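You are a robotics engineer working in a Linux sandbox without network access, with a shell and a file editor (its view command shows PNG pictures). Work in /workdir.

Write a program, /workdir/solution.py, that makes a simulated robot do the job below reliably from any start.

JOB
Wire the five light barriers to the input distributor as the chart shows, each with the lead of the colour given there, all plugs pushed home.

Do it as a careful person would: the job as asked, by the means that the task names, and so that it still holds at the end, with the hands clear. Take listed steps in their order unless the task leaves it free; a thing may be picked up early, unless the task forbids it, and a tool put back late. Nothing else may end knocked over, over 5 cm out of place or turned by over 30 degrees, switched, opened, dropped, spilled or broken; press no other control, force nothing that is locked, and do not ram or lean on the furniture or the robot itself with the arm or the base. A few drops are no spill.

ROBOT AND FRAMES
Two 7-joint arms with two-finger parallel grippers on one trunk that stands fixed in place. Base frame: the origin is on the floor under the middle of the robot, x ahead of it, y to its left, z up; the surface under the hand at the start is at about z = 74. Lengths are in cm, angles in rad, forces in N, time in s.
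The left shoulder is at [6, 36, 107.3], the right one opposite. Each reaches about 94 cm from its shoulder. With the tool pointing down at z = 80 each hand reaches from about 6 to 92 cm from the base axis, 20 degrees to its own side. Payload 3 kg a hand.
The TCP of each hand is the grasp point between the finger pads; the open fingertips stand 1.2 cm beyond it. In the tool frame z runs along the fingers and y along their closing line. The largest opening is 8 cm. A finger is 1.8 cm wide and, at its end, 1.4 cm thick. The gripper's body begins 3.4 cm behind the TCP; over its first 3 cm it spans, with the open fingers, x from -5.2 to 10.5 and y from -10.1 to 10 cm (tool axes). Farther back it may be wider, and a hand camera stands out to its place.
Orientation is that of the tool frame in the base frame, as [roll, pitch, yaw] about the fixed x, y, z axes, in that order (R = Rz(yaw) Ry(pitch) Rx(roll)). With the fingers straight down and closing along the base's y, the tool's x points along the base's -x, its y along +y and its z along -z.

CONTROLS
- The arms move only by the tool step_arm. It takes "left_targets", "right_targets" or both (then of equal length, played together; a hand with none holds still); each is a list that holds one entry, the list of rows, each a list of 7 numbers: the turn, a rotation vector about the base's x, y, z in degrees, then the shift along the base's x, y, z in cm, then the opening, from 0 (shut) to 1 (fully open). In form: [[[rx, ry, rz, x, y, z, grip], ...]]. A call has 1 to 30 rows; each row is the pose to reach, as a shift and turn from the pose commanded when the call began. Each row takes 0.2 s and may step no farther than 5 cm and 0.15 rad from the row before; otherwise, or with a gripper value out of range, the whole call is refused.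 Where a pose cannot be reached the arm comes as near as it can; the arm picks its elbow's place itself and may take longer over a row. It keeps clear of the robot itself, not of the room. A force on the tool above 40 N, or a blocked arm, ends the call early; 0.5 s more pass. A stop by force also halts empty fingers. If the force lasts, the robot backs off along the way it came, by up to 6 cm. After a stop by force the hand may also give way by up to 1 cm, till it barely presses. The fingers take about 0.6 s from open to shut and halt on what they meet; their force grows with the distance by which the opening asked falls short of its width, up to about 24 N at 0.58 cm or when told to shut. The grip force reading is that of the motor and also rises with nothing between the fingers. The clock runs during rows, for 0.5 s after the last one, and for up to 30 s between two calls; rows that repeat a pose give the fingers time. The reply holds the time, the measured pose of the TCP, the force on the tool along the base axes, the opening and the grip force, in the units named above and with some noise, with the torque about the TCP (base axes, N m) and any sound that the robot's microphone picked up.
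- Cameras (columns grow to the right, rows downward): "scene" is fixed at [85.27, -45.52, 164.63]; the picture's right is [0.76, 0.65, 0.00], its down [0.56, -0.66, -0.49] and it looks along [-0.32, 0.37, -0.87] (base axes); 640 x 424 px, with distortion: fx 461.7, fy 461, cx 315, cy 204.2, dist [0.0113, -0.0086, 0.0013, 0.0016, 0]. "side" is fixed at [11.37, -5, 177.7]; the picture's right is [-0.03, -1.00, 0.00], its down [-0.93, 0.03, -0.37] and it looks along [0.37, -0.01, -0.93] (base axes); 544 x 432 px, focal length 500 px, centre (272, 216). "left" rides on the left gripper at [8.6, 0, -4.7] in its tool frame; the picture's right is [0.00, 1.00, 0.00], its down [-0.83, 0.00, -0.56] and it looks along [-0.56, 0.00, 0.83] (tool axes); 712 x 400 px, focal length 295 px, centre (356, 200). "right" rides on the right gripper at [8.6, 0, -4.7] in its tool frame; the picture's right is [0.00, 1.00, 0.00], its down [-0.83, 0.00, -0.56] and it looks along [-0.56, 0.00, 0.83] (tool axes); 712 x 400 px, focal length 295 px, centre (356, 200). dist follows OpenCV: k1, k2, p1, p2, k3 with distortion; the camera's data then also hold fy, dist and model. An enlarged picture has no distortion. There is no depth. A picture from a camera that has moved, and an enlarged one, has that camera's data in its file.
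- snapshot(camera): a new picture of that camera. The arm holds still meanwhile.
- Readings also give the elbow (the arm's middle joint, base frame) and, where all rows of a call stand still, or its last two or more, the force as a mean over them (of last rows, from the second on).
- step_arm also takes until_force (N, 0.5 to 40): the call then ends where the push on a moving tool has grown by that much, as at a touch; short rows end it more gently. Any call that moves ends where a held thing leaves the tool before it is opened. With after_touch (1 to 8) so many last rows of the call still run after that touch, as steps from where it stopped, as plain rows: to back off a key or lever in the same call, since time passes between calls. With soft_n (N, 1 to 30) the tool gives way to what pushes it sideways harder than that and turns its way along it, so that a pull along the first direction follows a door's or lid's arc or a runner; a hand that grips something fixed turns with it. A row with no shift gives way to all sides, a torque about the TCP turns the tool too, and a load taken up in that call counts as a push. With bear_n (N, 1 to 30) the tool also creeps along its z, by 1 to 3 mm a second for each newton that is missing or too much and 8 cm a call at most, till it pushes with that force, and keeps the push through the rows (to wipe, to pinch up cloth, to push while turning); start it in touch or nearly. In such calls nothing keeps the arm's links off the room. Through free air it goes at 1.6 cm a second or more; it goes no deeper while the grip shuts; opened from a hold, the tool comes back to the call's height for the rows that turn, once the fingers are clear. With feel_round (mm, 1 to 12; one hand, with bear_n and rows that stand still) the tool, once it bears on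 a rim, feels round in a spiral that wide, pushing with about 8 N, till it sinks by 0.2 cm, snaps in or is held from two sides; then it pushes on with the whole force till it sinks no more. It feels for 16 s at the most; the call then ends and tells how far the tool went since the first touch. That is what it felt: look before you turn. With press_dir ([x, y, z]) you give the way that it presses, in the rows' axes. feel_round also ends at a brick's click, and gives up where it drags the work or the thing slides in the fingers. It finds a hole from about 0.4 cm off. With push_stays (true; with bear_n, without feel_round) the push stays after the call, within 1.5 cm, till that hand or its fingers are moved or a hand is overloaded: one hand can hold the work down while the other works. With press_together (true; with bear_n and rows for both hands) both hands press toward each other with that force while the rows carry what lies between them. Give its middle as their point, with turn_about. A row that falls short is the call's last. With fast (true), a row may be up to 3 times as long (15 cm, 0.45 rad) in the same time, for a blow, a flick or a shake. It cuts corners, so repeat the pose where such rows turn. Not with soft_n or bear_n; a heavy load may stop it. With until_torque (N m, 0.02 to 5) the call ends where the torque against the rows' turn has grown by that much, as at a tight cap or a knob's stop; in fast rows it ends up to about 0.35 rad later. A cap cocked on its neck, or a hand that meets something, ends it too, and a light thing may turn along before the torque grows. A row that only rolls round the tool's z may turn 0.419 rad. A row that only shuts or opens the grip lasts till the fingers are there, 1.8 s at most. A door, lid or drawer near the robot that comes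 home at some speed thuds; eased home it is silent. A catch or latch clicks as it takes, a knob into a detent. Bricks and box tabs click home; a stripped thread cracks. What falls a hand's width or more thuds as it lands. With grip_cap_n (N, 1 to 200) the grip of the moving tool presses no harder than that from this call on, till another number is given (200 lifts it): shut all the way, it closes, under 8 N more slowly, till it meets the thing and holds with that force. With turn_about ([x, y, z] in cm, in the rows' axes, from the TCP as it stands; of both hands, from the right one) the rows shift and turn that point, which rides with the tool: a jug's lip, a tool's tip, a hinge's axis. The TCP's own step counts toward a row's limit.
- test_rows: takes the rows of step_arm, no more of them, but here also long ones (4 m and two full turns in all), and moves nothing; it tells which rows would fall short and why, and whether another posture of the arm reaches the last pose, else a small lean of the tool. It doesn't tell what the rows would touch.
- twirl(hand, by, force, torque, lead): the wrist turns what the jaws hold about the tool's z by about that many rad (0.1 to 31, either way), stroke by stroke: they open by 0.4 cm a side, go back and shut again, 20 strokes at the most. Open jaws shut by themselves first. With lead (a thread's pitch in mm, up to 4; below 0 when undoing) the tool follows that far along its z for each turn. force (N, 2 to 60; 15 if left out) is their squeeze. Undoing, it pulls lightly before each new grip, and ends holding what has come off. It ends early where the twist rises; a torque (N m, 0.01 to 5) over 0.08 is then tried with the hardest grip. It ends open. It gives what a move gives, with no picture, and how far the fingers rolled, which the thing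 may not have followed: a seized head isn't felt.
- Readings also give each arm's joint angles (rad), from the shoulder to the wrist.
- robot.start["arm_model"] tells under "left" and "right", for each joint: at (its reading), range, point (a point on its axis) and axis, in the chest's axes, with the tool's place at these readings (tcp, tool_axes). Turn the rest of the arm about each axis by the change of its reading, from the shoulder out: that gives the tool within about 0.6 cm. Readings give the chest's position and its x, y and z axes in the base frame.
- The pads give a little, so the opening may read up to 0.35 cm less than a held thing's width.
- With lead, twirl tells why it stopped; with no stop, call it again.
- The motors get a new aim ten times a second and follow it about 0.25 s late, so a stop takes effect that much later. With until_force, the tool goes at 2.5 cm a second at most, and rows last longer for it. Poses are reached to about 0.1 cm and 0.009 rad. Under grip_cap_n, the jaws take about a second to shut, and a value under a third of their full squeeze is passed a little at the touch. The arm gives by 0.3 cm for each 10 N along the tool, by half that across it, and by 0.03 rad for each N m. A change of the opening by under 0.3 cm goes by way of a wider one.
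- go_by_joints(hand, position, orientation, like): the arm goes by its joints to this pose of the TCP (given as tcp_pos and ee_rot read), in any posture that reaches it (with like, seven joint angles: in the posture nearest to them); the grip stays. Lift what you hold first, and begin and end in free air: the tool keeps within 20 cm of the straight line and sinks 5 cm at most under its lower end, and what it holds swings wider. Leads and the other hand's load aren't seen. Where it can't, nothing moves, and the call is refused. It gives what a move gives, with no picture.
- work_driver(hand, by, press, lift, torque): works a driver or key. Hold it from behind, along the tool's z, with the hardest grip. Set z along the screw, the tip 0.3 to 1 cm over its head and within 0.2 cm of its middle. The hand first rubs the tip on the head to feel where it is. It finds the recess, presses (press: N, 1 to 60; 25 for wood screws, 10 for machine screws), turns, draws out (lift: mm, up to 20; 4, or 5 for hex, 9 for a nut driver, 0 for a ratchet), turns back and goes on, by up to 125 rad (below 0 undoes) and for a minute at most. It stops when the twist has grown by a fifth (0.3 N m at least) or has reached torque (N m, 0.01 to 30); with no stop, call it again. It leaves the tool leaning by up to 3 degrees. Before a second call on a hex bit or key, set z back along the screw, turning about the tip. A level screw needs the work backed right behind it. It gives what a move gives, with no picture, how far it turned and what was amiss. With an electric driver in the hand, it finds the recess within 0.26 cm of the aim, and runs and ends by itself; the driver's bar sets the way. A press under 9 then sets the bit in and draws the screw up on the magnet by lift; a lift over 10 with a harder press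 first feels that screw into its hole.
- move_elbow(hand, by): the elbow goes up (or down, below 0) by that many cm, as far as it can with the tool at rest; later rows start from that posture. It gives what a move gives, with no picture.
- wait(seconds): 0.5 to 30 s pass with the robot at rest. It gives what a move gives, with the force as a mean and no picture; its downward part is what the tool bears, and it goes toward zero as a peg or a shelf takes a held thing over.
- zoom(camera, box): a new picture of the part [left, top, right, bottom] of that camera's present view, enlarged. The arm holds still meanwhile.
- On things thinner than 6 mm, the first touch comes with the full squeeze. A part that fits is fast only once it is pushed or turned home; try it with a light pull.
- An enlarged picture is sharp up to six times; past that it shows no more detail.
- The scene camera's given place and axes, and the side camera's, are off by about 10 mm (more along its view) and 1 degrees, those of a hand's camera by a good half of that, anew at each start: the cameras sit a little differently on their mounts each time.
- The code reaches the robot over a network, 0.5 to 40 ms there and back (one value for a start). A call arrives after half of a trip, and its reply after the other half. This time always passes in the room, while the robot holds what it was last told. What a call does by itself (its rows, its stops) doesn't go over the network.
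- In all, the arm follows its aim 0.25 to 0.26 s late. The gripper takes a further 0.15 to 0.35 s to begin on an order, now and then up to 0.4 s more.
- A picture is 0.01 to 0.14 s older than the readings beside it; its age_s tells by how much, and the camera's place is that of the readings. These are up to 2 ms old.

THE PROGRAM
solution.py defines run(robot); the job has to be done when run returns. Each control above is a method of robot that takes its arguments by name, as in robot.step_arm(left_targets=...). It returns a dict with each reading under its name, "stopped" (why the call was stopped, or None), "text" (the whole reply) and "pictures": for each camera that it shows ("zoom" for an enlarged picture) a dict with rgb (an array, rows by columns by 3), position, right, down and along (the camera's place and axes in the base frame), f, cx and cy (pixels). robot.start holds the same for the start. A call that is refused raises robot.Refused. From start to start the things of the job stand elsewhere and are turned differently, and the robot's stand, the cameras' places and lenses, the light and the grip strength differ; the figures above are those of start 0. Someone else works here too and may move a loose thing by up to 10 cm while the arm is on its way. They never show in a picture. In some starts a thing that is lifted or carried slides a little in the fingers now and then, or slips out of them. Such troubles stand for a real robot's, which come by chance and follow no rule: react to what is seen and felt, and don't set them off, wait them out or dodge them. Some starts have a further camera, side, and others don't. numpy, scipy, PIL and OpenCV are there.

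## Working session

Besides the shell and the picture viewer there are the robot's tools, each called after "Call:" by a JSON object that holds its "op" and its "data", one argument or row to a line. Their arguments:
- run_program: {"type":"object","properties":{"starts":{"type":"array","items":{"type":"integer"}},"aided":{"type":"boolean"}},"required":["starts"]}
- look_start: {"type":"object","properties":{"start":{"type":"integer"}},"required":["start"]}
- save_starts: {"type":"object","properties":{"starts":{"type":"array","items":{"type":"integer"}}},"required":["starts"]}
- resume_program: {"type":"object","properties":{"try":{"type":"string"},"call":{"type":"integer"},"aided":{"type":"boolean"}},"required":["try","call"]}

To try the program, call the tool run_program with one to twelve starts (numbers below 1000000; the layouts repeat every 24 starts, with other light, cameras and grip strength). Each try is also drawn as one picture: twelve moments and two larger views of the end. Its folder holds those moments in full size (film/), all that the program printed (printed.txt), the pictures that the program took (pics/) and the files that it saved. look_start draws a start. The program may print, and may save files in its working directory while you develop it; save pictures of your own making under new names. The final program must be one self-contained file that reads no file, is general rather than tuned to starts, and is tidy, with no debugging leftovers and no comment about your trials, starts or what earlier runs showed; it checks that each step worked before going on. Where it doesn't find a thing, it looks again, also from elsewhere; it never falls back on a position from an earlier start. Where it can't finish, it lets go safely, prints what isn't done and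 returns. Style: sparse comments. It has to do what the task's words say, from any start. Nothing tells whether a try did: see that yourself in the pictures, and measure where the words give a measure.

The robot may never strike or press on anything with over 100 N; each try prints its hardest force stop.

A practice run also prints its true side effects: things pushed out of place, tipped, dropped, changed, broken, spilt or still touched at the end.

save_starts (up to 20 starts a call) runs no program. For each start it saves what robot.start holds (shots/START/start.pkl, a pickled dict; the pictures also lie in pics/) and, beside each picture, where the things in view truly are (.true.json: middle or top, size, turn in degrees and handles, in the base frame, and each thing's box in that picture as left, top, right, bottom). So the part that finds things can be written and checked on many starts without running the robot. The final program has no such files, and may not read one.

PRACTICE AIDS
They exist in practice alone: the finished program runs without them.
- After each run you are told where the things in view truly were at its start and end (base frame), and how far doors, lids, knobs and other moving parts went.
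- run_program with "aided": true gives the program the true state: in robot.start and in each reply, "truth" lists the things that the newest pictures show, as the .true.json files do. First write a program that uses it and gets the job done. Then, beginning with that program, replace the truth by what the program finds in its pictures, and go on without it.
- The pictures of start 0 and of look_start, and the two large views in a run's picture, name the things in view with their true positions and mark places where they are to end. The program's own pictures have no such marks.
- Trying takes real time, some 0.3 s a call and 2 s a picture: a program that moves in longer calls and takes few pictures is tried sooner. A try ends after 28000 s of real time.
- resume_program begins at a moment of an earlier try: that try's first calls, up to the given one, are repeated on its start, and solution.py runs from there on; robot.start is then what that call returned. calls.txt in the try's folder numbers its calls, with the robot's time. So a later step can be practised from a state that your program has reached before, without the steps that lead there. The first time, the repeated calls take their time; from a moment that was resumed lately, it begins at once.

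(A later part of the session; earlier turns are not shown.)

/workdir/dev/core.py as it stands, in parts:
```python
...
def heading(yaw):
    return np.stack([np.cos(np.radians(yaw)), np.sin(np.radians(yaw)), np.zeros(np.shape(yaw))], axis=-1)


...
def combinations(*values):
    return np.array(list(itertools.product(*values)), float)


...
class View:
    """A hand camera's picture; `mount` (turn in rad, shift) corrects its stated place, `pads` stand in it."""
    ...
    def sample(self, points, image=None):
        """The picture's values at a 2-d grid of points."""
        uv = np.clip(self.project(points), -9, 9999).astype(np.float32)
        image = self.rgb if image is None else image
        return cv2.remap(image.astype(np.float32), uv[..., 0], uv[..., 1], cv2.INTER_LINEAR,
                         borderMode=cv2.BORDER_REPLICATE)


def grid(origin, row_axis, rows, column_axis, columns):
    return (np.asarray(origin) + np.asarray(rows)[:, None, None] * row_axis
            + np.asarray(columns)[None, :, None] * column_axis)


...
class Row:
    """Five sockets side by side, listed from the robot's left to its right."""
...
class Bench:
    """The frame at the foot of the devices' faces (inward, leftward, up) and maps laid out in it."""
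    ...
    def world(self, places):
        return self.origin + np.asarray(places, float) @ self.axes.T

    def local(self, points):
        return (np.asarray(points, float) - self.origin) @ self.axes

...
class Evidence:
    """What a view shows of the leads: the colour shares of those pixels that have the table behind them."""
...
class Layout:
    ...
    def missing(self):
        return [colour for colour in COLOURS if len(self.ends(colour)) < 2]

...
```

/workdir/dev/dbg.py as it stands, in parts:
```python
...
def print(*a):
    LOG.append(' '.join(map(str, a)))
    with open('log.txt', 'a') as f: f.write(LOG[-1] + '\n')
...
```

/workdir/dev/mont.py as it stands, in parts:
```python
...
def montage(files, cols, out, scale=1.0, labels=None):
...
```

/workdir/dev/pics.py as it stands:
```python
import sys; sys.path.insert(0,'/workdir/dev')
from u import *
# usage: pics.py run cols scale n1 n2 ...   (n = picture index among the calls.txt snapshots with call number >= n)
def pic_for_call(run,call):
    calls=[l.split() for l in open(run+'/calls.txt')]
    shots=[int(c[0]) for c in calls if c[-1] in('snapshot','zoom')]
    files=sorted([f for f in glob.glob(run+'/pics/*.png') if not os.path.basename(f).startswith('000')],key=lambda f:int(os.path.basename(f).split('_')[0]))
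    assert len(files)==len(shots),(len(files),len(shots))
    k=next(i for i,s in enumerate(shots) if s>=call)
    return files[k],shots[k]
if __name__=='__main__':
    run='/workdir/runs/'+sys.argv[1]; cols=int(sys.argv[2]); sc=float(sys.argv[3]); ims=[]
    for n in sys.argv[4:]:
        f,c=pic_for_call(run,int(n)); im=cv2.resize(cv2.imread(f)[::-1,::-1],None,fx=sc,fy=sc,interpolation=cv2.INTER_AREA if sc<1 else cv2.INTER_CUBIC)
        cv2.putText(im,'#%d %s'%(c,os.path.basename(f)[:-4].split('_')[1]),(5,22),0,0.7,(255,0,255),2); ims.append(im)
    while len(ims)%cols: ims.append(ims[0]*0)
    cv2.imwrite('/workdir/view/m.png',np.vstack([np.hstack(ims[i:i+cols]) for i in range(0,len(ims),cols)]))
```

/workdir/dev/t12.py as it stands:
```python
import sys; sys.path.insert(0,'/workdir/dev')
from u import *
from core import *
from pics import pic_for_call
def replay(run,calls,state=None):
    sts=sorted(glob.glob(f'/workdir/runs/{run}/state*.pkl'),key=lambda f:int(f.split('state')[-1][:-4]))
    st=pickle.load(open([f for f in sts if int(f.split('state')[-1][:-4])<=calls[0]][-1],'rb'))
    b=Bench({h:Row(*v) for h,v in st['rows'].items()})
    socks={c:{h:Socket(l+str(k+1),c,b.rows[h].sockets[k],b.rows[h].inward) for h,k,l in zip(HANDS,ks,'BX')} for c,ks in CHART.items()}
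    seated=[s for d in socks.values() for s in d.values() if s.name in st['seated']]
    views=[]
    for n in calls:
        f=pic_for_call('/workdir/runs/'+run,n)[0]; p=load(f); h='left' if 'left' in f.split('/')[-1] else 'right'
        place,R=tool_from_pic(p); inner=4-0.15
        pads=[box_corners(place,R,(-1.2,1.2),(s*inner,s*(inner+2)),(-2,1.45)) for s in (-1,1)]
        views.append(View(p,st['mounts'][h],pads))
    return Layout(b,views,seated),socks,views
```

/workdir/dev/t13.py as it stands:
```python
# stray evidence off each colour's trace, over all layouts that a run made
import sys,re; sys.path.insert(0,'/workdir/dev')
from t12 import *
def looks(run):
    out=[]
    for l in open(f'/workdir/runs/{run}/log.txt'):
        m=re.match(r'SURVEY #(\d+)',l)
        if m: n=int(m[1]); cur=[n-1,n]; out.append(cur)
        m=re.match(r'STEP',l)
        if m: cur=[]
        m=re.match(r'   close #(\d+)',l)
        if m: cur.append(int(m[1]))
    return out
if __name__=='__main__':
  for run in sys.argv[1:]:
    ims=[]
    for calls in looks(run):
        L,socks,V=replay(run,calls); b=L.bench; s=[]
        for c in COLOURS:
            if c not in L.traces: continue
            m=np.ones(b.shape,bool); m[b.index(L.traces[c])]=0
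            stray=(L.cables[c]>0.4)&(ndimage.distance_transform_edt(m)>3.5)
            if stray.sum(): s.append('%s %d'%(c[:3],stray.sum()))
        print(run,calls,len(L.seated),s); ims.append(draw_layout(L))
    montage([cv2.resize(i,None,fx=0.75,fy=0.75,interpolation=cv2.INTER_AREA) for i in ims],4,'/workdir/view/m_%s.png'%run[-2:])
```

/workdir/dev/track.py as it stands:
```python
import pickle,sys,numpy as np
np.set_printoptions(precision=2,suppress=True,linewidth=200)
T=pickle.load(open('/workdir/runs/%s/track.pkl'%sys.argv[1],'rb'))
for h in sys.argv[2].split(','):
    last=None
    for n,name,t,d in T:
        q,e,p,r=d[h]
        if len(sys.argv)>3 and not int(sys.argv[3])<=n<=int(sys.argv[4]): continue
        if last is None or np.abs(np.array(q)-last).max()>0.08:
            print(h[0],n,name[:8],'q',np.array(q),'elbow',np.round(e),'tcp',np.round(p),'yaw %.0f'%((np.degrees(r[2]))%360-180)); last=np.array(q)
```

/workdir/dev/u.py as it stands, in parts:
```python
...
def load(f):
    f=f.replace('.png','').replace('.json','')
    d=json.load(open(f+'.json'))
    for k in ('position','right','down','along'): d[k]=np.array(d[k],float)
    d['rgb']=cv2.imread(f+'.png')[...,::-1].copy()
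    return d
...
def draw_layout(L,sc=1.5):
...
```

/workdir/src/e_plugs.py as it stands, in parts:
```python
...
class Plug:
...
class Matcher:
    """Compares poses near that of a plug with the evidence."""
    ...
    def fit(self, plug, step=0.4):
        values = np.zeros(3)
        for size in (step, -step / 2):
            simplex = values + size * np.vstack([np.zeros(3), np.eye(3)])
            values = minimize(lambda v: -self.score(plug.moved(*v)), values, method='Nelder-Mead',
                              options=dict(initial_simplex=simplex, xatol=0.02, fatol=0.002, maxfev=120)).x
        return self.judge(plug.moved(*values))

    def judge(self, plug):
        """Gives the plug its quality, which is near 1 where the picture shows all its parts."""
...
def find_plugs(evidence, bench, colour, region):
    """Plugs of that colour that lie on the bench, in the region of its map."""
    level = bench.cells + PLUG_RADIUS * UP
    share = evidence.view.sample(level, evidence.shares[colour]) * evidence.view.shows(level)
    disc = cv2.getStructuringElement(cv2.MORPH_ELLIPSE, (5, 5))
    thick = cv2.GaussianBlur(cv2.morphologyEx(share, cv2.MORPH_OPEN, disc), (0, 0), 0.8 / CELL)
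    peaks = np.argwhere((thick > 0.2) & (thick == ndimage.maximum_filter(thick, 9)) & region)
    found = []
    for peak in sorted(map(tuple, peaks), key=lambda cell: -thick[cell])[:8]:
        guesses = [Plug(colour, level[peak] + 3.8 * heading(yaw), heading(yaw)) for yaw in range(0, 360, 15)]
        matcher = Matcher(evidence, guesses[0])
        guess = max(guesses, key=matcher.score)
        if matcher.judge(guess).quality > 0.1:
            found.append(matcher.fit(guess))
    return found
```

```bash
cd /workdir; python3 dev/track.py 018_start37 left 85 99; python3 dev/track.py 018_start38 left 390 420;  grep -A12 "SURVEY #428" runs/018_start38/log.txt | cut -c1-250| sed 's/|0\.[0-9]*//g'; python3 - <<'E'
import pickle
d=pickle.load(open('/workdir/shots/0/start.pkl','rb'))
import json
print(d['arm_model']['left'])
E
```

```text
l 85 step_arm q [ 0.18 -0.31  0.12  2.35  0.09  1.27  0.27] elbow [  4.  35. 140.] tcp [ 45.  22. 108.] yaw 0
l 88 step_arm q [0.05 0.64 0.01 1.64 0.01 1.18 0.05] elbow [ 31.  34. 128.] tcp [68. 32. 87.] yaw -0
l 91 step_arm q [-0.35  0.52  0.4   2.07  0.02  0.6  -1.59] elbow [ 28.  41. 131.] tcp [65. 31. 84.] yaw -90
l 96 step_arm q [ 0.3   0.32  0.07  1.96 -0.03  0.86  0.38] elbow [ 23.  30. 135.] tcp [63. 14. 95.] yaw -0
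l 99 step_arm q [ 0.26 -0.3   0.05  2.35  0.07  1.27  0.28] elbow [  4.  36. 140.] tcp [ 45.  22. 108.] yaw -0
l 390 step_arm q [ 0.38 -0.07  0.09  2.1   0.09  1.27  0.43] elbow [ 11.  33. 139.] tcp [ 50.  12. 108.] yaw 0
l 393 step_arm q [0.35 0.54 0.08 1.8  0.1  1.09 0.36] elbow [ 28.  27. 130.] tcp [59. 10. 87.] yaw -0
l 396 step_arm q [ 0.02  0.35  0.45  2.25 -0.42  0.55 -1.95] elbow [ 23.  32. 134.] tcp [55. 11. 87.] yaw -157
l 397 step_arm q [-0.17  0.45  0.64  2.27 -0.49  0.56 -3.02] elbow [ 26.  35. 133.] tcp [53. 11. 84.] yaw 139
l 400 step_arm q [-0.08  0.56  0.53  2.23 -0.62  0.49 -2.93] elbow [ 29.  34. 130.] tcp [52. 10. 79.] yaw 139
l 401 step_arm q [-0.24  0.35  0.73  2.28 -0.4   0.64 -3.08] elbow [ 23.  35. 135.] tcp [53. 11. 88.] yaw 139
l 402 go_by_jo q [ 0.41  0.26  0.08  2.29 -0.04  0.6  -3.33] elbow [ 21.  29. 136.] tcp [52. 11. 88.] yaw 139
l 403 step_arm q [ 0.74  0.47 -0.29  1.81  0.17  0.89 -0.75] elbow [ 23.  23. 132.] tcp [63.  6. 93.] yaw -64
l 404 step_arm q [ 0.85  0.64 -0.47  1.54  0.32  1.05  0.29] elbow [ 25.  20. 129.] tcp [68.  4. 95.] yaw -0
l 407 go_by_jo q [ 0.44  0.58  0.04  1.55 -0.03  1.01  0.48] elbow [ 28.  26. 129.] tcp [68.  4. 95.] yaw -0
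l 408 step_arm q [ 0.4  -0.06  0.07  2.08  0.09  1.28  0.43] elbow [ 12.  33. 139.] tcp [ 50.  12. 108.] yaw -0
l 411 step_arm q [0.36 0.53 0.06 1.81 0.1  1.09 0.36] elbow [ 28.  27. 130.] tcp [59. 10. 87.] yaw -0
l 414 step_arm q [ 0.05  0.34  0.43  2.27 -0.41  0.54 -1.93] elbow [ 23.  32. 135.] tcp [54. 11. 87.] yaw -157
l 415 step_arm q [-0.17  0.43  0.64  2.27 -0.49  0.57 -3.  ] elbow [ 26.  35. 133.] tcp [52. 11. 84.] yaw 140
l 418 step_arm q [-0.07  0.58  0.51  2.22 -0.6   0.49 -2.93] elbow [ 30.  34. 130.] tcp [53. 10. 78.] yaw 140
l 419 step_arm q [-0.23  0.35  0.72  2.26 -0.37  0.65 -3.08] elbow [ 23.  35. 135.] tcp [53. 10. 88.] yaw 140
l 420 go_by_jo q [ 0.45  0.26  0.06  2.27 -0.02  0.62 -3.33] elbow [ 20.  28. 136.] tcp [53. 10. 88.] yaw 140
SURVEY #428 t=763 bla(-12,28,83) bla(-18,-25,-109) gre(-14,-21,-88) gre(-8,31,80) red(-18,20,140) yel(-23,-20,-116) 
   close #431 (-17.6 20.2 0.7) from (-17.6 19.5 19.9)
STEP 8.7 red/left/lay  (-17.6 20.2 0.7) s3.5 k180 p0 r0 d0.68 c0.6 to (-24.0 14.5 1.5) -76
SURVEY #449 t=805 bla(-12,28,83) bla(-18,-25,-110) gre(-14,-21,-88) gre(-8,31,81) red(-24,15,117) yel(-23,-20,-115) 
   close #452 (-22.5 -20.2 0.7) from (-22.9 -20.1 21.0)
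STEP 16.3 yellow/right/seat X2 (-22.5 -20.1 0.7) s3.7 k10 p0 r0 d0.68 c0.6
   push #467 True sank 1.06 off [ 0.03 -0.12  0.03] w 1.37 pitch 0.0
SURVEY #472 t=856 bla(-12,28,83) bla(-18,-25,-109) gre(-14,-21,-83) gre(-7,31,75) red(-24,15,119) 
   close #475 (-18.3 -24.7 0.7) from (-18.7 -24.6 20.9)
STEP 15.4 black/right/seat X3 (-18.2 -24.7 0.7) s3.7 k0 p0 r0 d0.68 c0.1
   push #495 True sank 1.32 off [-0.15 -0.18  0.17] w 1.37 pitch 0.0
SURVEY #500 t=910 bla(-12,27,81) gre(-7,31,75) gre(-14,-21,-84) red(-24,15,119) 
   close #503 (-12.3 27.1 0.7) from (-12.2 26.6 19.8)
{'at': [0.31852, 0.32812, 0.04259, 1.74446, -0.01571, 1.06936, 0.36634], 'range': [[-2.86234, 2.86234], [-1.72788, 1.72788], [-2.86234, 2.86234], [0.10472, 3.03687], [-2.86234, 2.86234], [-0.57596, 3.12414], [-3.64774, 2.07694]], 'point': [[6.0, 36.0, 0.0], [6.0, 36.0, 0.0], [15.67, 32.81, 29.91], [22.97, 30.03, 27.26], [58.16, 16.67, 16.04], [58.16, 16.67, 16.04], [66.37, 13.52, 5.34]], 'axis': [[0.0, 0.0, -1.0], [0.3131, 0.9497, 0.0], [-0.306, 0.1009, -0.9467], [0.3512, 0.9362, -0.0137], [-0.8187, 0.3142, 0.4806], [0.3583, 0.9336, 0.0], [-0.0002, 0.0001, 1.0]], 'slides': [False, False, False, False, False, False, False], 'tcp': [66.38, 13.52, -4.66], 'tool_axes': [[-1.0, 0.0, -0.0002], [0.0, 1.0, -0.0001], [0.0002, -0.0001, -1.0]]}
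```

View /workdir/runs/018_start38/film.png

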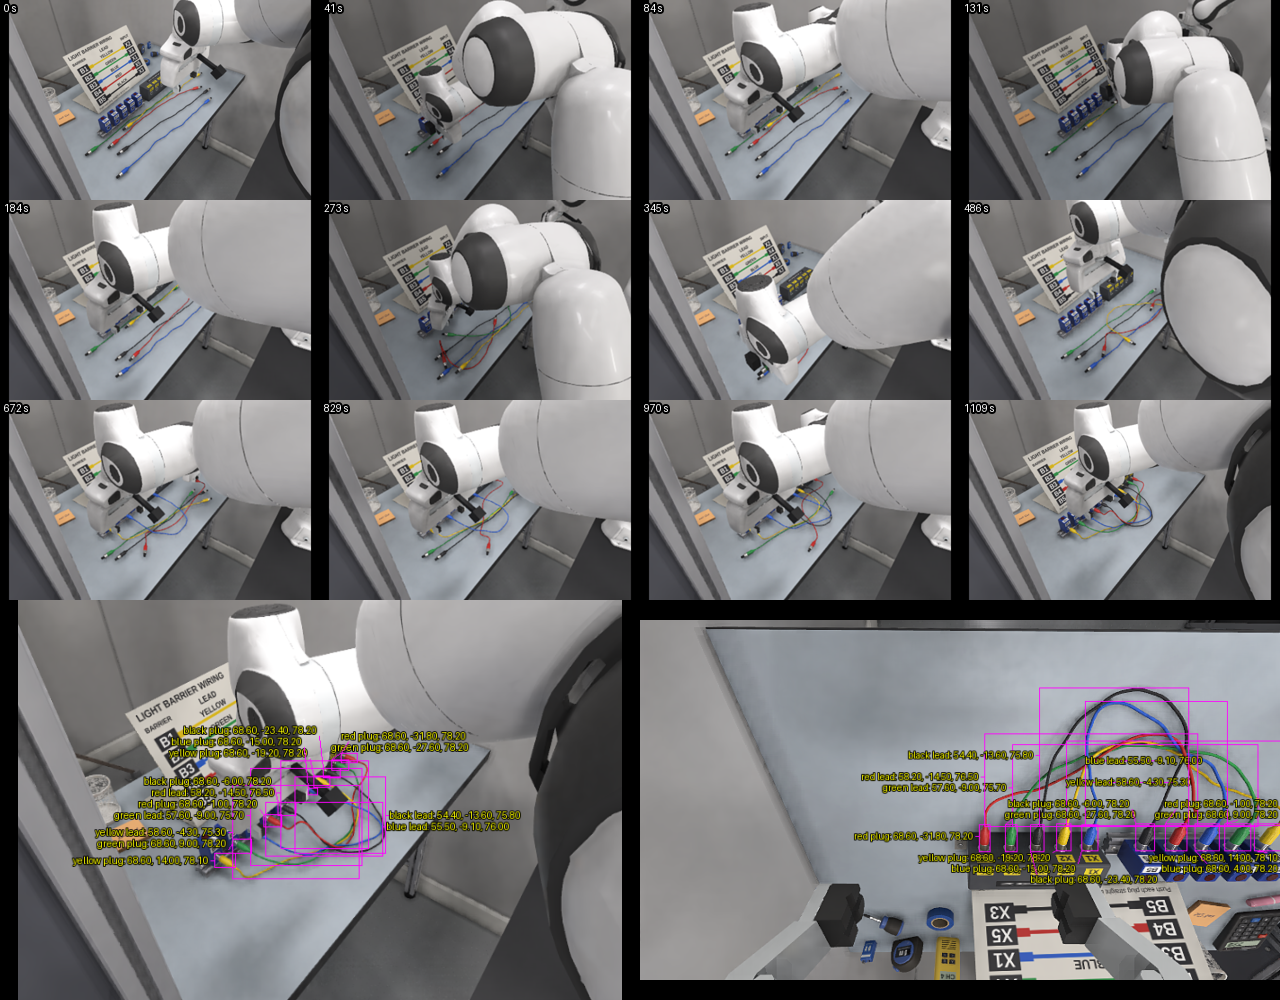

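```bash
cd /workdir; python3 dev/track.py 018_start37 right 60 130 | head -24; grep -B4 -A22 "STEP 15.4 yellow/right/seat" runs/018_start34/log.txt | cut -c1-220| sed 's/|0\.[0-9]*//g'; python3 dev/pics.py 018_start34 2 1 246 249 266 286
```

```text
r 60 step_arm q [ 0.42 -0.27  0.09  2.48  0.07  0.99  0.47] elbow [  5. -35. 140.] tcp [ 43. -15. 102.] yaw -0
r 64 step_arm q [0.31 0.41 0.   2.04 0.11 1.   0.23] elbow [ 25. -30. 133.] tcp [ 56. -18.  86.] yaw 0
r 67 step_arm q [ 0.57  0.22 -0.18  2.49  0.1   0.43  1.91] elbow [ 19. -29. 136.] tcp [ 50. -18.  84.] yaw -91
r 70 step_arm q [ 0.54  0.41 -0.12  2.45  0.18  0.28  1.86] elbow [ 24. -26. 133.] tcp [ 50. -18.  78.] yaw -92
r 72 step_arm q [ 0.6   0.48 -0.16  2.43  0.28  0.25  1.78] elbow [ 25. -24. 132.] tcp [ 50. -18.  76.] yaw -92
r 74 step_arm q [ 0.7   0.24 -0.29  2.48  0.15  0.43  1.89] elbow [ 19. -28. 136.] tcp [ 50. -18.  84.] yaw -92
r 75 step_arm q [ 0.62  0.25 -0.29  2.46  0.18  0.44  1.72] elbow [ 20. -29. 136.] tcp [ 52. -22.  84.] yaw -89
r 76 step_arm q [ 0.48  0.41 -0.22  2.46  0.3   0.3   1.54] elbow [ 24. -28. 133.] tcp [ 52. -26.  78.] yaw -88
r 82 step_arm q [ 0.59  0.13 -0.36  2.49  0.09  0.53  1.7 ] elbow [ 17. -32. 138.] tcp [ 52. -26.  88.] yaw -89
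r 84 go_by_jo q [ 0.23  0.12 -0.02  2.49  0.01  0.53  1.76] elbow [ 18. -33. 138.] tcp [ 52. -26.  88.] yaw -89
r 85 step_arm q [ 0.35 -0.3  -0.02  2.34  0.05  1.27  0.31] elbow [  5. -37. 140.] tcp [ 45. -22. 108.] yaw -0
r 88 step_arm q [ 0.23 -0.61 -0.12  2.68 -0.08  1.07  0.16] elbow [ -5. -40. 138.] tcp [ 41. -33. 106.] yaw 0
r 96 step_arm q [ 0.36  0.33  0.02  1.96 -0.01  0.85  0.39] elbow [ 23. -30. 135.] tcp [ 63. -13.  95.] yaw -0
r 99 step_arm q [ 0.32 -0.31  0.01  2.34  0.07  1.28  0.3 ] elbow [  4. -37. 140.] tcp [ 45. -22. 108.] yaw 0
r 102 step_arm q [ 0.12  0.61 -0.12  1.69  0.08  1.16 -0.03] elbow [ 31. -34. 128.] tcp [ 67. -35.  87.] yaw -0
r 105 step_arm q [ 0.41  0.41 -0.38  2.23  0.29  0.56  1.38] elbow [ 25. -31. 133.] tcp [ 60. -35.  84.] yaw -90
r 108 step_arm q [ 0.35  0.56 -0.3   2.2   0.38  0.42  1.31] elbow [ 29. -30. 130.] tcp [ 60. -35.  77.] yaw -90
r 114 step_arm q [ 0.43  0.4  -0.39  2.24  0.28  0.55  1.39] elbow [ 25. -31. 133.] tcp [ 60. -35.  84.] yaw -90
r 115 go_by_jo q [ 0.03  0.37 -0.01  2.24  0.    0.53  1.58] elbow [ 25. -35. 134.] tcp [ 60. -35.  84.] yaw -90
r 116 step_arm q [ 0.25 -0.23  0.17  2.46  0.05  0.91  1.62] elbow [  6. -34. 140.] tcp [ 47. -18. 102.] yaw -71
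r 117 step_arm q [-0.01 -0.62 -0.03  2.8  -0.03  0.96  1.54] elbow [ -5. -36. 138.] tcp [ 39. -37. 102.] yaw -89
r 118 step_arm q [-0.01 -0.53 -0.03  2.86 -0.03  0.81  1.54] elbow [ -3. -36. 139.] tcp [ 39. -37.  98.] yaw -89
   lower #229 left -0.12
   push #239 True sank 1.20 off [ 0.05 -0.02  0.03] w 1.38 pitch 0.0
SURVEY #244 t=440 bla(-19,-32,-88) red(-15,-24,-97) red(-15,29,113) yel(-16,-31,-90) yel(-17,23,91) 
   close #247 (-19.2 -32.1 0.7) from (-19.4 -31.9 21.1)
STEP 15.4 yellow/right/seat X2 (-16.2 -30.9 0.7) s3.7 k0 p0 r0 d0.96 c1.4
   #253 r ['until_force'] [58.73, -30.52, 76.59] [-0.3, -0.6, 0.4] 2.43 in row 8 (right hand): the force on the tool changed by as much as  []
   lower #254 left 0.99
Trying again: the fingers landed on something.
GAPS #259 B2 -0.05 B3 0.01 B5 -0.03 X4 -0.07 X1 -0.03 | least q 0.59
SURVEY #263 t=470 bla(-19,-32,-85) red(-15,-24,-97) red(-15,29,112) yel(-17,23,91) yel(-16,-31,-90) 
   close #266 (-19.3 -32.1 0.7) from (-19.3 -32.0 21.1)
STEP 8.1 black/right/lay  (-19.1 -32.1 0.7) s1.1 k140 p0 r0 d0.68 c3.9 to (-21.4 -34.9 1.5) 80
Trying again: the lead slipped out of the fingers.
GAPS #283 B2 -0.01 B3 -0.01 B5 -0.01 X4 -0.07 X1 -0.07 | least q 0.59
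SURVEY #286 t=511 bla(-22,-32,-81) red(-14,29,100) red(-5,-23,-58) yel(-17,20,89) yel(-2,-30,-48) 
   close #289 (-21.9 -32.4 0.7) from (-22.1 -32.3 21.2)
STEP 10.7 black/right/seat X3 (-21.8 -32.5 0.7) s3.7 k0 p0 r0 d0.68 c0.0
   push #308 True sank 1.29 off [0.14 0.13 0.25] w 1.37 pitch 0.0
SURVEY #313 t=569 red(-5,-23,-58) red(-14,29,100) yel(-17,20,88) yel(-2,-30,-48) 
   close #316 (-14.3 29.2 0.7) from (-13.4 29.6 19.9)
STEP 10.4 red/left/spread  (-14.2 29.3 0.7) s3.5 k0 p0 r0 d0.68 c0.1 tow (-19.2 6.1 36.0)>(-27.0 22.0 36.0) rest (-12.1 -8.6 0.7)
   close #333 (-12.1 -8.6 0.7) from (-12.2 -8.6 21.2)
Trying again: the other red plug did not come free.
GAPS #348 B2 0.01 B3 0.03 B5 0.01 X4 -0.07 X1 -0.05 X3 -0.07 | least q 0.54
SURVEY #352 t=657 red(-11,-4,-54) red(-14,38,74) yel(-17,20,89) yel(-2,-30,-48) 
   close #355 (-10.8 -4.1 0.7) from (-10.8 -4.0 21.1)
STEP 7.6 red/right/lay  (-10.6 -4.1 0.7) s4.3 k0 p0 r6 d0.82 c11.3 to (-13.4 0.4 1.7) -53
```

View /workdir/view/m.png

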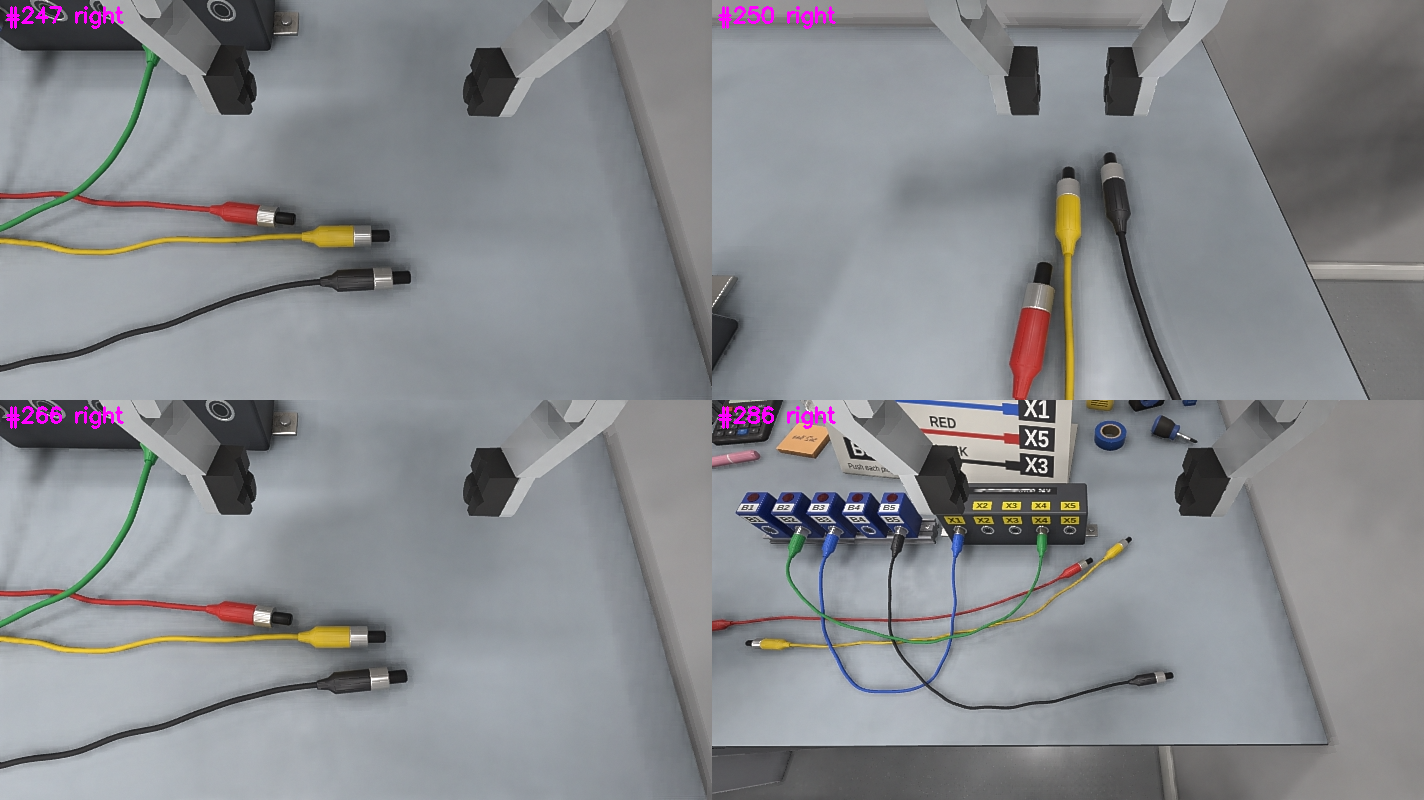

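```bash
cd /workdir; python3 dev/track.py 018_start34 right 264 283; python3 - <<'E'
import sys; sys.path.insert(0,'dev')
from t12 import *
import core
fp=core.find_plugs
def spy(e,b,c,r):
    f=fp(e,b,c,r)
    if c=='black': print('  ',[(b.local(p.middle)[:2].round(1).tolist(),round(p.yaw),round(p.quality,2)) for p in f])
    return f
core.find_plugs=spy
ims=[]
for run,calls in (('018_start34',[243,244,247]),('018_start34',[262,263,266]),('018_start39',[32,33,36]),('017_start31',[62,63]),('017_start31',[683,684])):
    try: L,socks,V=replay(run,calls)
    except Exception as e: print(e); continue
    print(run,calls,[(p.colour[:3],L.bench.local(p.middle)[:2].round(1).tolist(),round(p.yaw),round(p.quality,2)) for p in L.loose if p.colour in ('black','yellow')])
    e=Evidence(V[-1],L.bench); ims.append(np.dstack([e.shares['black']*255]*3).astype(np.uint8)[::-1,::-1].copy())
montage(ims[:4],2,'view/m.png')
E
head -5 runs/018_start39/log.txt | cut -c1-300
```

```text
r 264 step_arm q [ 0.15  0.49 -0.08  1.89  0.07  1.07  0.03] elbow [ 28. -34. 131.] tcp [ 63. -32.  87.] yaw -0
r 267 step_arm q [ 0.    0.28  0.03  2.4  -0.03  0.46 -0.91] elbow [ 23. -36. 136.] tcp [ 56. -34.  84.] yaw 55
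r 270 step_arm q [-0.01  0.46  0.03  2.36 -0.04  0.32 -0.92] elbow [ 27. -36. 132.] tcp [ 56. -34.  78.] yaw 56
r 276 step_arm q [-0.02  0.28  0.05  2.4  -0.02  0.46 -0.92] elbow [ 23. -36. 135.] tcp [ 56. -34.  84.] yaw 56
r 277 step_arm q [-0.04  0.25  0.14  2.45 -0.08  0.44 -1.23] elbow [ 22. -36. 136.] tcp [ 54. -31.  84.] yaw 80
r 278 step_arm q [-0.05  0.42  0.06  2.45 -0.09  0.27 -1.31] elbow [ 26. -37. 133.] tcp [ 53. -35.  77.] yaw 81
r 280 step_arm q [-0.09  0.13  0.12  2.48 -0.03  0.53 -1.36] elbow [ 19. -36. 138.] tcp [ 54. -35.  88.] yaw 81
r 281 step_arm q [ 0.32  0.61  0.01  1.5  -0.01  1.03  0.33] elbow [ 30. -28. 129.] tcp [ 73. -13.  95.] yaw -0
   [([-0.3, -17.4], -1, np.float64(0.25)), ([-0.2, -5.4], -17, np.float64(0.23)), ([-0.3, 4.2], 2, np.float64(0.26))]
   [([-0.6, 13.1], -7, np.float64(0.3)), ([-0.3, -6.2], -11, np.float64(0.24))]
   [([-18.0, -32.4], 6, 0.3), ([-14.9, -27.5], -64, 0.15)]
018_start34 [243, 244, 247] [('yel', [-16.2, -30.9], -90, 0.9), ('yel', [-16.8, 22.8], 91, 0.82)]
   [([-0.2, -17.6], -5, np.float64(0.24)), ([-0.4, 4.4], 10, np.float64(0.29)), ([-0.2, -5.4], -19, np.float64(0.27)), ([-0.4, 14.8], 24, np.float64(0.17))]
   [([-0.6, 12.9], -15, np.float64(0.28)), ([-0.3, -6.1], -8, np.float64(0.26))]
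   [([-19.1, -32.1], -85, 0.64), ([-14.9, -27.5], -68, 0.16)]
018_start34 [262, 263, 266] [('yel', [-16.2, -30.9], -90, 0.89), ('yel', [-16.8, 22.8], 91, 0.83), ('bla', [-19.1, -32.1], -85, 0.64)]
   [([-9.7, 36.8], 88, 0.67)]
   [([-9.7, 36.8], 88, 0.67)]
   [([0.1, 24.9], 99, 0.31)]
018_start39 [32, 33, 36] [('yel', [-15.5, 37.0], 101, 0.77), ('bla', [-9.7, 36.8], 88, 0.67)]
   [([-21.0, 28.0], 90, 0.75)]
   [([-19.4, -23.4], 54, 0.31), ([-19.7, -20.3], -70, 0.23)]
017_start31 [62, 63] [('yel', [-18.6, -20.3], -90, 0.88), ('yel', [-17.0, 33.1], 88, 0.78), ('bla', [-21.0, 28.0], 90, 0.75)]
   [([-20.1, 28.7], 85, 0.75)]
   [([-20.3, -23.3], 158, 0.44)]
017_start31 [683, 684] [('yel', [-18.1, -21.0], -94, 0.84), ('yel', [-16.2, 32.5], 89, 0.83), ('bla', [-20.1, 28.7], 85, 0.75), ('bla', [-20.3, -23.3], 158, 0.44)]
SURVEY #31 t=24 bla(-10,37,89|0.66) bla(-19,-16,-99|0.65) blu(-24,34,89|0.84) blu(-26,-20,-90|0.83) gre(-7,16,100|0.80) gre(-11,-37,-96|0.76) red(-13,19,90|0.83) red(-15,-35,-93|0.78) yel(-16,37,101|0.82) yel(-3,-15,-88|0.81) 
   close #34 (-13.3 18.9 0.8) from (-12.7 19.2 19.2)
STEP 1.5 red/left/lay  (-13.2 18.8 0.8) s3.7 k0 p-9 r0 d0.68 c4.7 to (-17.0 26.2 1.5) 92
   #40 l ['until_force'] [66.73, 8.79, 76.04] [0.2, -0.3, 2.3] 2.43 in row 7 (left hand): the force on the tool changed by as much as w []
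   lower #41 left 0.66
```

View /workdir/view/m.png

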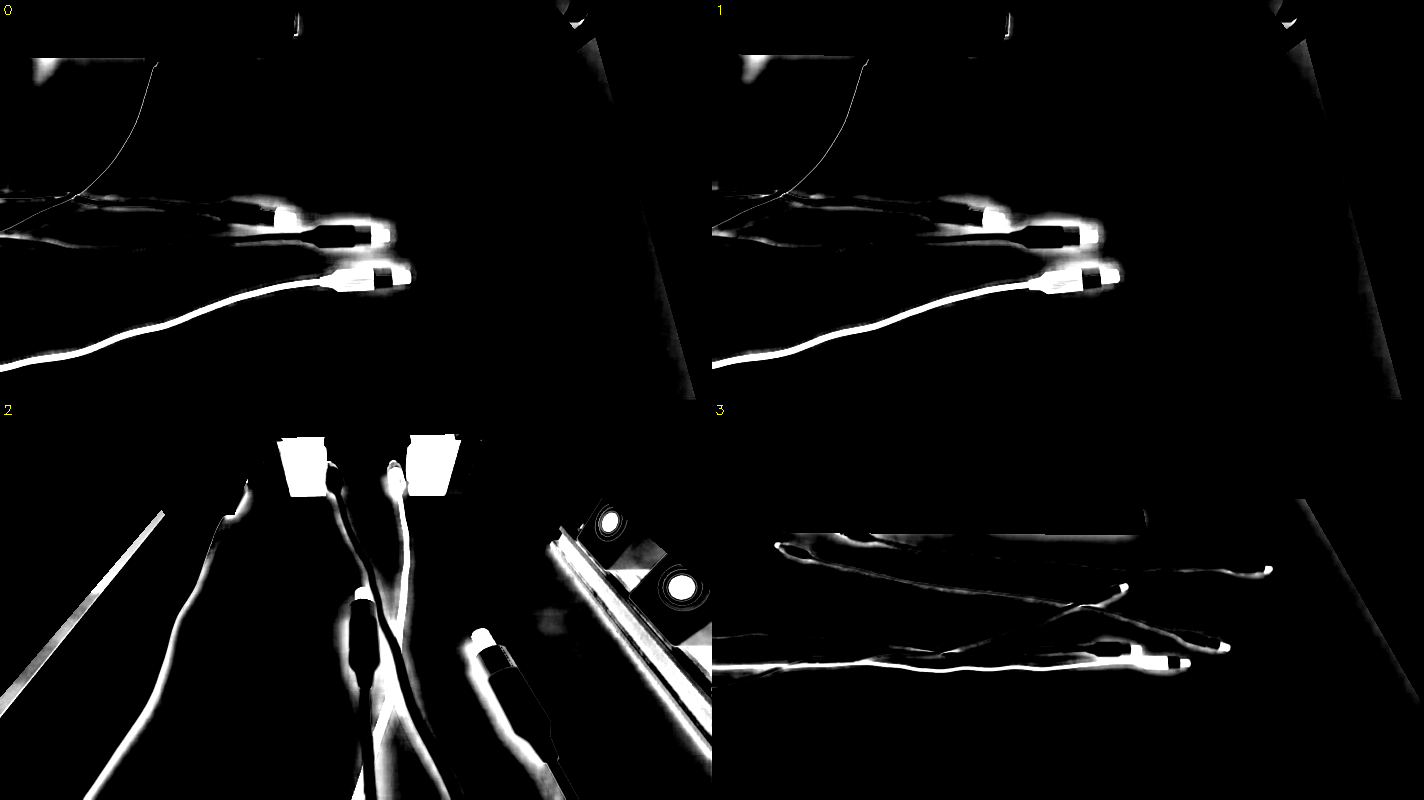

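```bash
cd /workdir; cp -r src /tmp/src_v4; cat > dev/t14.py <<'E'
# plug finding over all looks of some runs
import sys,re,time; sys.path.insert(0,'/workdir/dev')
from t13 import *
tot=bad=0; t=time.time()
for run in sys.argv[1:]:
    for calls in looks(run):
        for cs in ([calls[:2],calls] if len(calls)>2 else [calls]):
            L,socks,V=replay(run,cs); tot+=1
            low=[(p.colour[:3],L.bench.local(p.middle)[:2].round(0).tolist(),round(p.yaw),round(float(p.quality),2)) for p in L.loose if p.quality<0.55]
            if L.missing() or low: bad+=1; print(run,cs,L.missing(),low,flush=True)
print(bad,'of',tot,'%.1f s each'%((time.time()-t)/tot))
E
cp runs/017_start31/printed.txt runs/017_start31/log.txt
python3 dev/t14.py 017_start31 018_start33 018_start34 > /tmp/a0.txt & python3 dev/t14.py 018_start37 018_start38 018_start39 018_start35 > /tmp/b0.txt; wait; cat /tmp/a0.txt /tmp/b0.txt
```

```text
017_start31 [62, 63] ['black'] []
017_start31 [62, 63, 66] ['black'] []
017_start31 [89, 90] ['red'] []
017_start31 [89, 90, 93] ['red'] []
017_start31 [138, 139, 142] ['black'] []
017_start31 [683, 684] [] [('bla', [-20.0, -23.0], 158, 0.44)]
017_start31 [683, 684, 687] [] [('bla', [-20.0, -23.0], 158, 0.44)]
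018_start33 [135, 136] [] [('bla', [-23.0, -16.0], -90, 0.55)]
018_start33 [135, 136, 140] [] [('bla', [-23.0, -16.0], -90, 0.55)]
018_start33 [159, 160] [] [('bla', [-23.0, -16.0], -90, 0.55)]
018_start33 [159, 160, 163] [] [('bla', [-23.0, -16.0], -90, 0.55)]
018_start33 [181, 182] [] [('bla', [-23.0, -16.0], -90, 0.46)]
018_start33 [181, 182, 186] [] [('bla', [-23.0, -16.0], -90, 0.46)]
018_start34 [63, 64] ['green'] []
018_start34 [63, 64, 67] ['green'] []
018_start34 [188, 189, 192, 195] ['black'] []
018_start34 [243, 244, 247] ['black'] []
17 of 118 3.0 s each
018_start37 [33, 34, 37] [] [('bla', [-13.0, 27.0], 93, 0.53)]
018_start37 [61, 62] ['black'] []
018_start37 [61, 62, 66] ['black'] []
018_start38 [157, 158] ['black'] []
018_start38 [157, 158, 161] ['black'] []
018_start38 [186, 187] [] [('bla', [-12.0, 27.0], 96, 0.47)]
018_start38 [186, 187, 190] [] [('bla', [-12.0, 27.0], 96, 0.47)]
018_start38 [236, 237] [] [('bla', [-12.0, 27.0], 95, 0.47)]
018_start38 [236, 237, 240] [] [('bla', [-12.0, 27.0], 95, 0.47)]
9 of 126 2.9 s each
```

```bash
cd /workdir; python3 - <<'E'
def sub(f,a,b):
    s=open(f).read(); assert s.count(a)==1,(f,a,s.count(a)); open(f,'w').write(s.replace(a,b))
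sub('src/e_plugs.py','''        guesses = [Plug(colour, level[peak] + 3.8 * heading(yaw), heading(yaw)) for yaw in range(0, 360, 15)]
        matcher = Matcher(evidence, guesses[0])
        guess = max(guesses, key=matcher.score)
        if matcher.judge(guess).quality > 0.1:
            found.append(matcher.fit(guess))
    return found''','''        matcher = Matcher(evidence, Plug(colour, level[peak] + 3.5 * heading(0), heading(0)), reach=6.0)
        # A dark plug merges with the shadows beside it, which moves its peak off its axis.
        for shifts in ([(0, 0, 0)], combinations((-1, 0, 1), (-1, 0, 1), [0])):
            guess = max((Plug(colour, level[peak] + shift + 3.8 * heading(yaw), heading(yaw))
                         for shift in shifts for yaw in range(0, 360, 15)), key=matcher.score)
            if matcher.judge(guess).quality > 0.1:
                found.append(matcher.fit(guess))
                if found[-1].quality > 0.6:
                    break
    return found''')
E
dev/build.sh dev/dbg.py
cat > dev/t15.py <<'E'
import sys,re,time; sys.path.insert(0,'/workdir/dev')
from t13 import *
CASES=[('017_start31',[62,63]),('017_start31',[89,90]),('017_start31',[138,139,142]),('017_start31',[683,684]),('018_start33',[181,182]),('018_start34',[63,64]),('018_start34',[188,189,192,195]),('018_start34',[243,244,247]),('018_start37',[33,34,37]),('018_start37',[61,62]),('018_start38',[157,158]),('018_start38',[186,187])]
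ims=[]
for run,cs in CASES:
    t=time.time(); L,socks,V=replay(run,cs)
    low=[(p.colour[:3],L.bench.local(p.middle)[:2].round(0).tolist(),round(p.yaw),round(float(p.quality),2)) for p in L.loose if p.quality<0.55 or p.colour=='black']
    print(run,cs,L.missing(),low,'%.1f'%(time.time()-t),flush=True); ims.append(draw_layout(L))
montage(ims,3,'/workdir/view/m.png')
E
python3 dev/t15.py
```

```text
017_start31 [62, 63] [] [('bla', [-21.0, 28.0], 90, 0.75), ('bla', [-20.0, -25.0], -91, 0.68)] 5.8
017_start31 [89, 90] ['red'] [('bla', [-20.0, -25.0], -91, 0.73), ('bla', [-21.0, 28.0], 89, 0.69)] 6.5
017_start31 [138, 139, 142] [] [('bla', [-20.0, -25.0], -91, 0.77), ('bla', [-21.0, 28.0], 90, 0.72)] 7.0
017_start31 [683, 684] [] [('bla', [-20.0, 29.0], 85, 0.75), ('bla', [-20.0, -23.0], 157, 0.44)] 5.9
018_start33 [181, 182] [] [('bla', [-21.0, 37.0], 91, 0.71), ('bla', [-23.0, -16.0], -90, 0.45)] 5.1
018_start34 [63, 64] ['green'] [('bla', [-20.0, -27.0], -86, 0.77), ('bla', [-24.0, 26.0], 94, 0.72)] 4.1
018_start34 [188, 189, 192, 195] ['black'] [] 6.9
018_start34 [243, 244, 247] ['black'] [] 6.6
018_start37 [33, 34, 37] [] [('bla', [-18.0, -25.0], -80, 0.68), ('bla', [-13.0, 27.0], 94, 0.53)] 5.8
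018_start37 [61, 62] ['black'] [('bla', [-20.0, 30.0], 91, 0.71)] 4.4
018_start38 [157, 158] ['red', 'black'] [('bla', [-19.0, -25.0], -97, 0.75)] 5.0
018_start38 [186, 187] [] [('bla', [-19.0, -25.0], -96, 0.69), ('bla', [-12.0, 27.0], 96, 0.47)] 6.5
```

View /workdir/view/m.png

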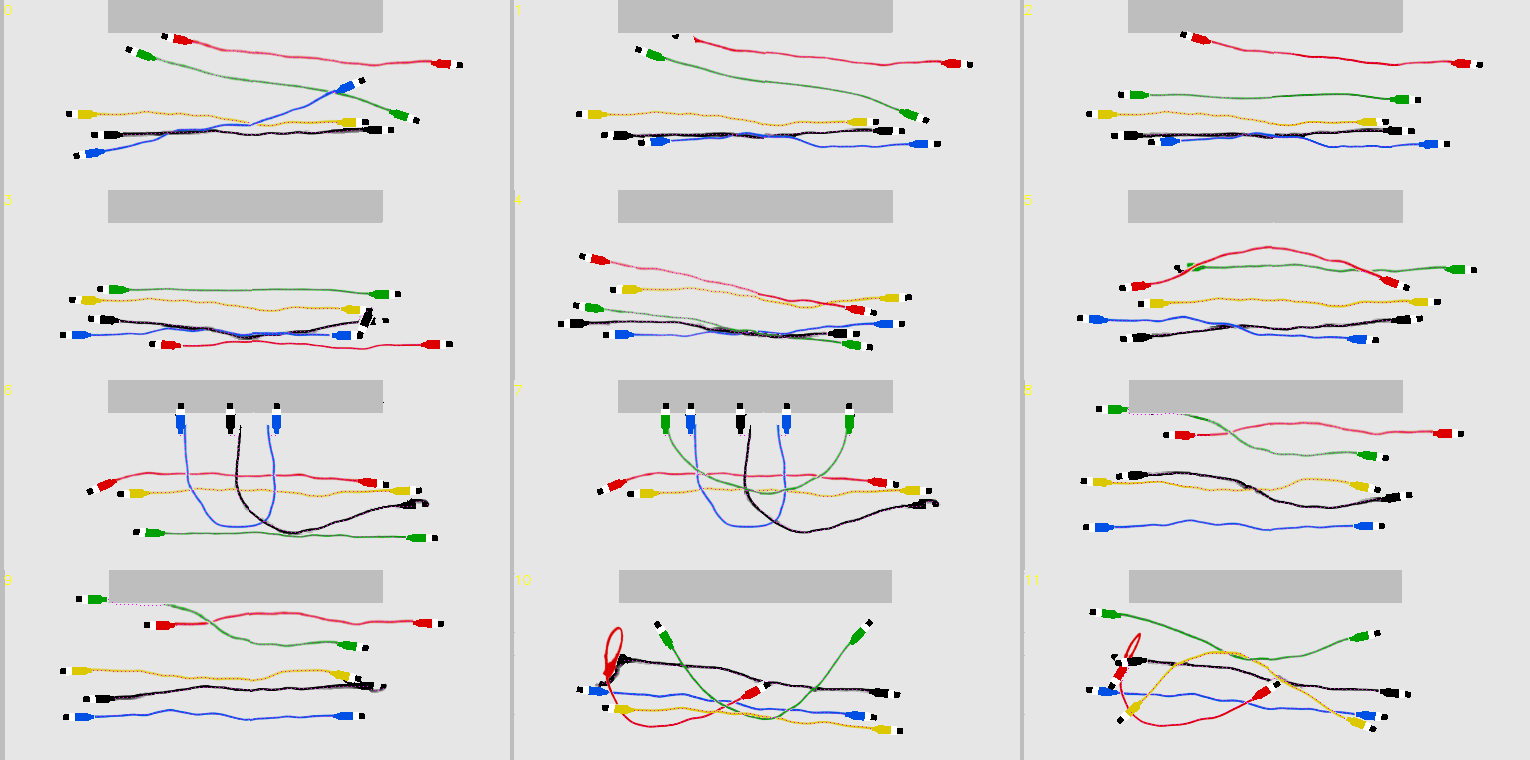

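```bash
cd /workdir; python3 - <<'E'
import sys; sys.path.insert(0,'dev')
from t13 import *
import core
cs0=core.colour_shares; keep={}
def spy(r): keep['r']=r; return cs0(r)
core.colour_shares=spy
ims=[]
for run,n,pl in (('017_start31',684,(-20.3,-24)),('018_start34',247,(-19.2,-32)),('018_start37',62,(-17,-24)),('018_start33',182,(-23,-16)),('018_start38',186,(-12,27)),('018_start37',37,(-13,27)),('018_start39',30,(-10,37)),('018_start35',100,(-20,25))):
    sts=sorted(glob.glob(f'runs/{run}/state*.pkl')); st=pickle.load(open(sts[0],'rb')); b=Bench({h:Row(*v) for h,v in st['rows'].items()})
    f=pic_for_call('runs/'+run,n)[0]; h='left' if 'left' in f else 'right'; v=View(load(f),st['mounts'][h]); e=Evidence(v,b)
    G=grid(b.world([*pl,0.75]),b.axes[:,0],np.arange(4,-4,-0.05),b.axes[:,1],np.arange(7,-7,-0.05))
    r=v.sample(G,keep['r'].max(axis=2)); 
    ims+=[v.sample(G)[...,::-1].astype(np.uint8),cv2.applyColorMap((np.floor(np.clip(r,0,1)*10)/10*255).astype(np.uint8),cv2.COLORMAP_JET)]
bar=cv2.applyColorMap((np.floor(np.tile(np.linspace(0,1,280),(160,1))*10)/10*255).astype(np.uint8),cv2.COLORMAP_JET)
montage(ims+[bar],4,'view/m.png')
E
```

```text
(no output)
```

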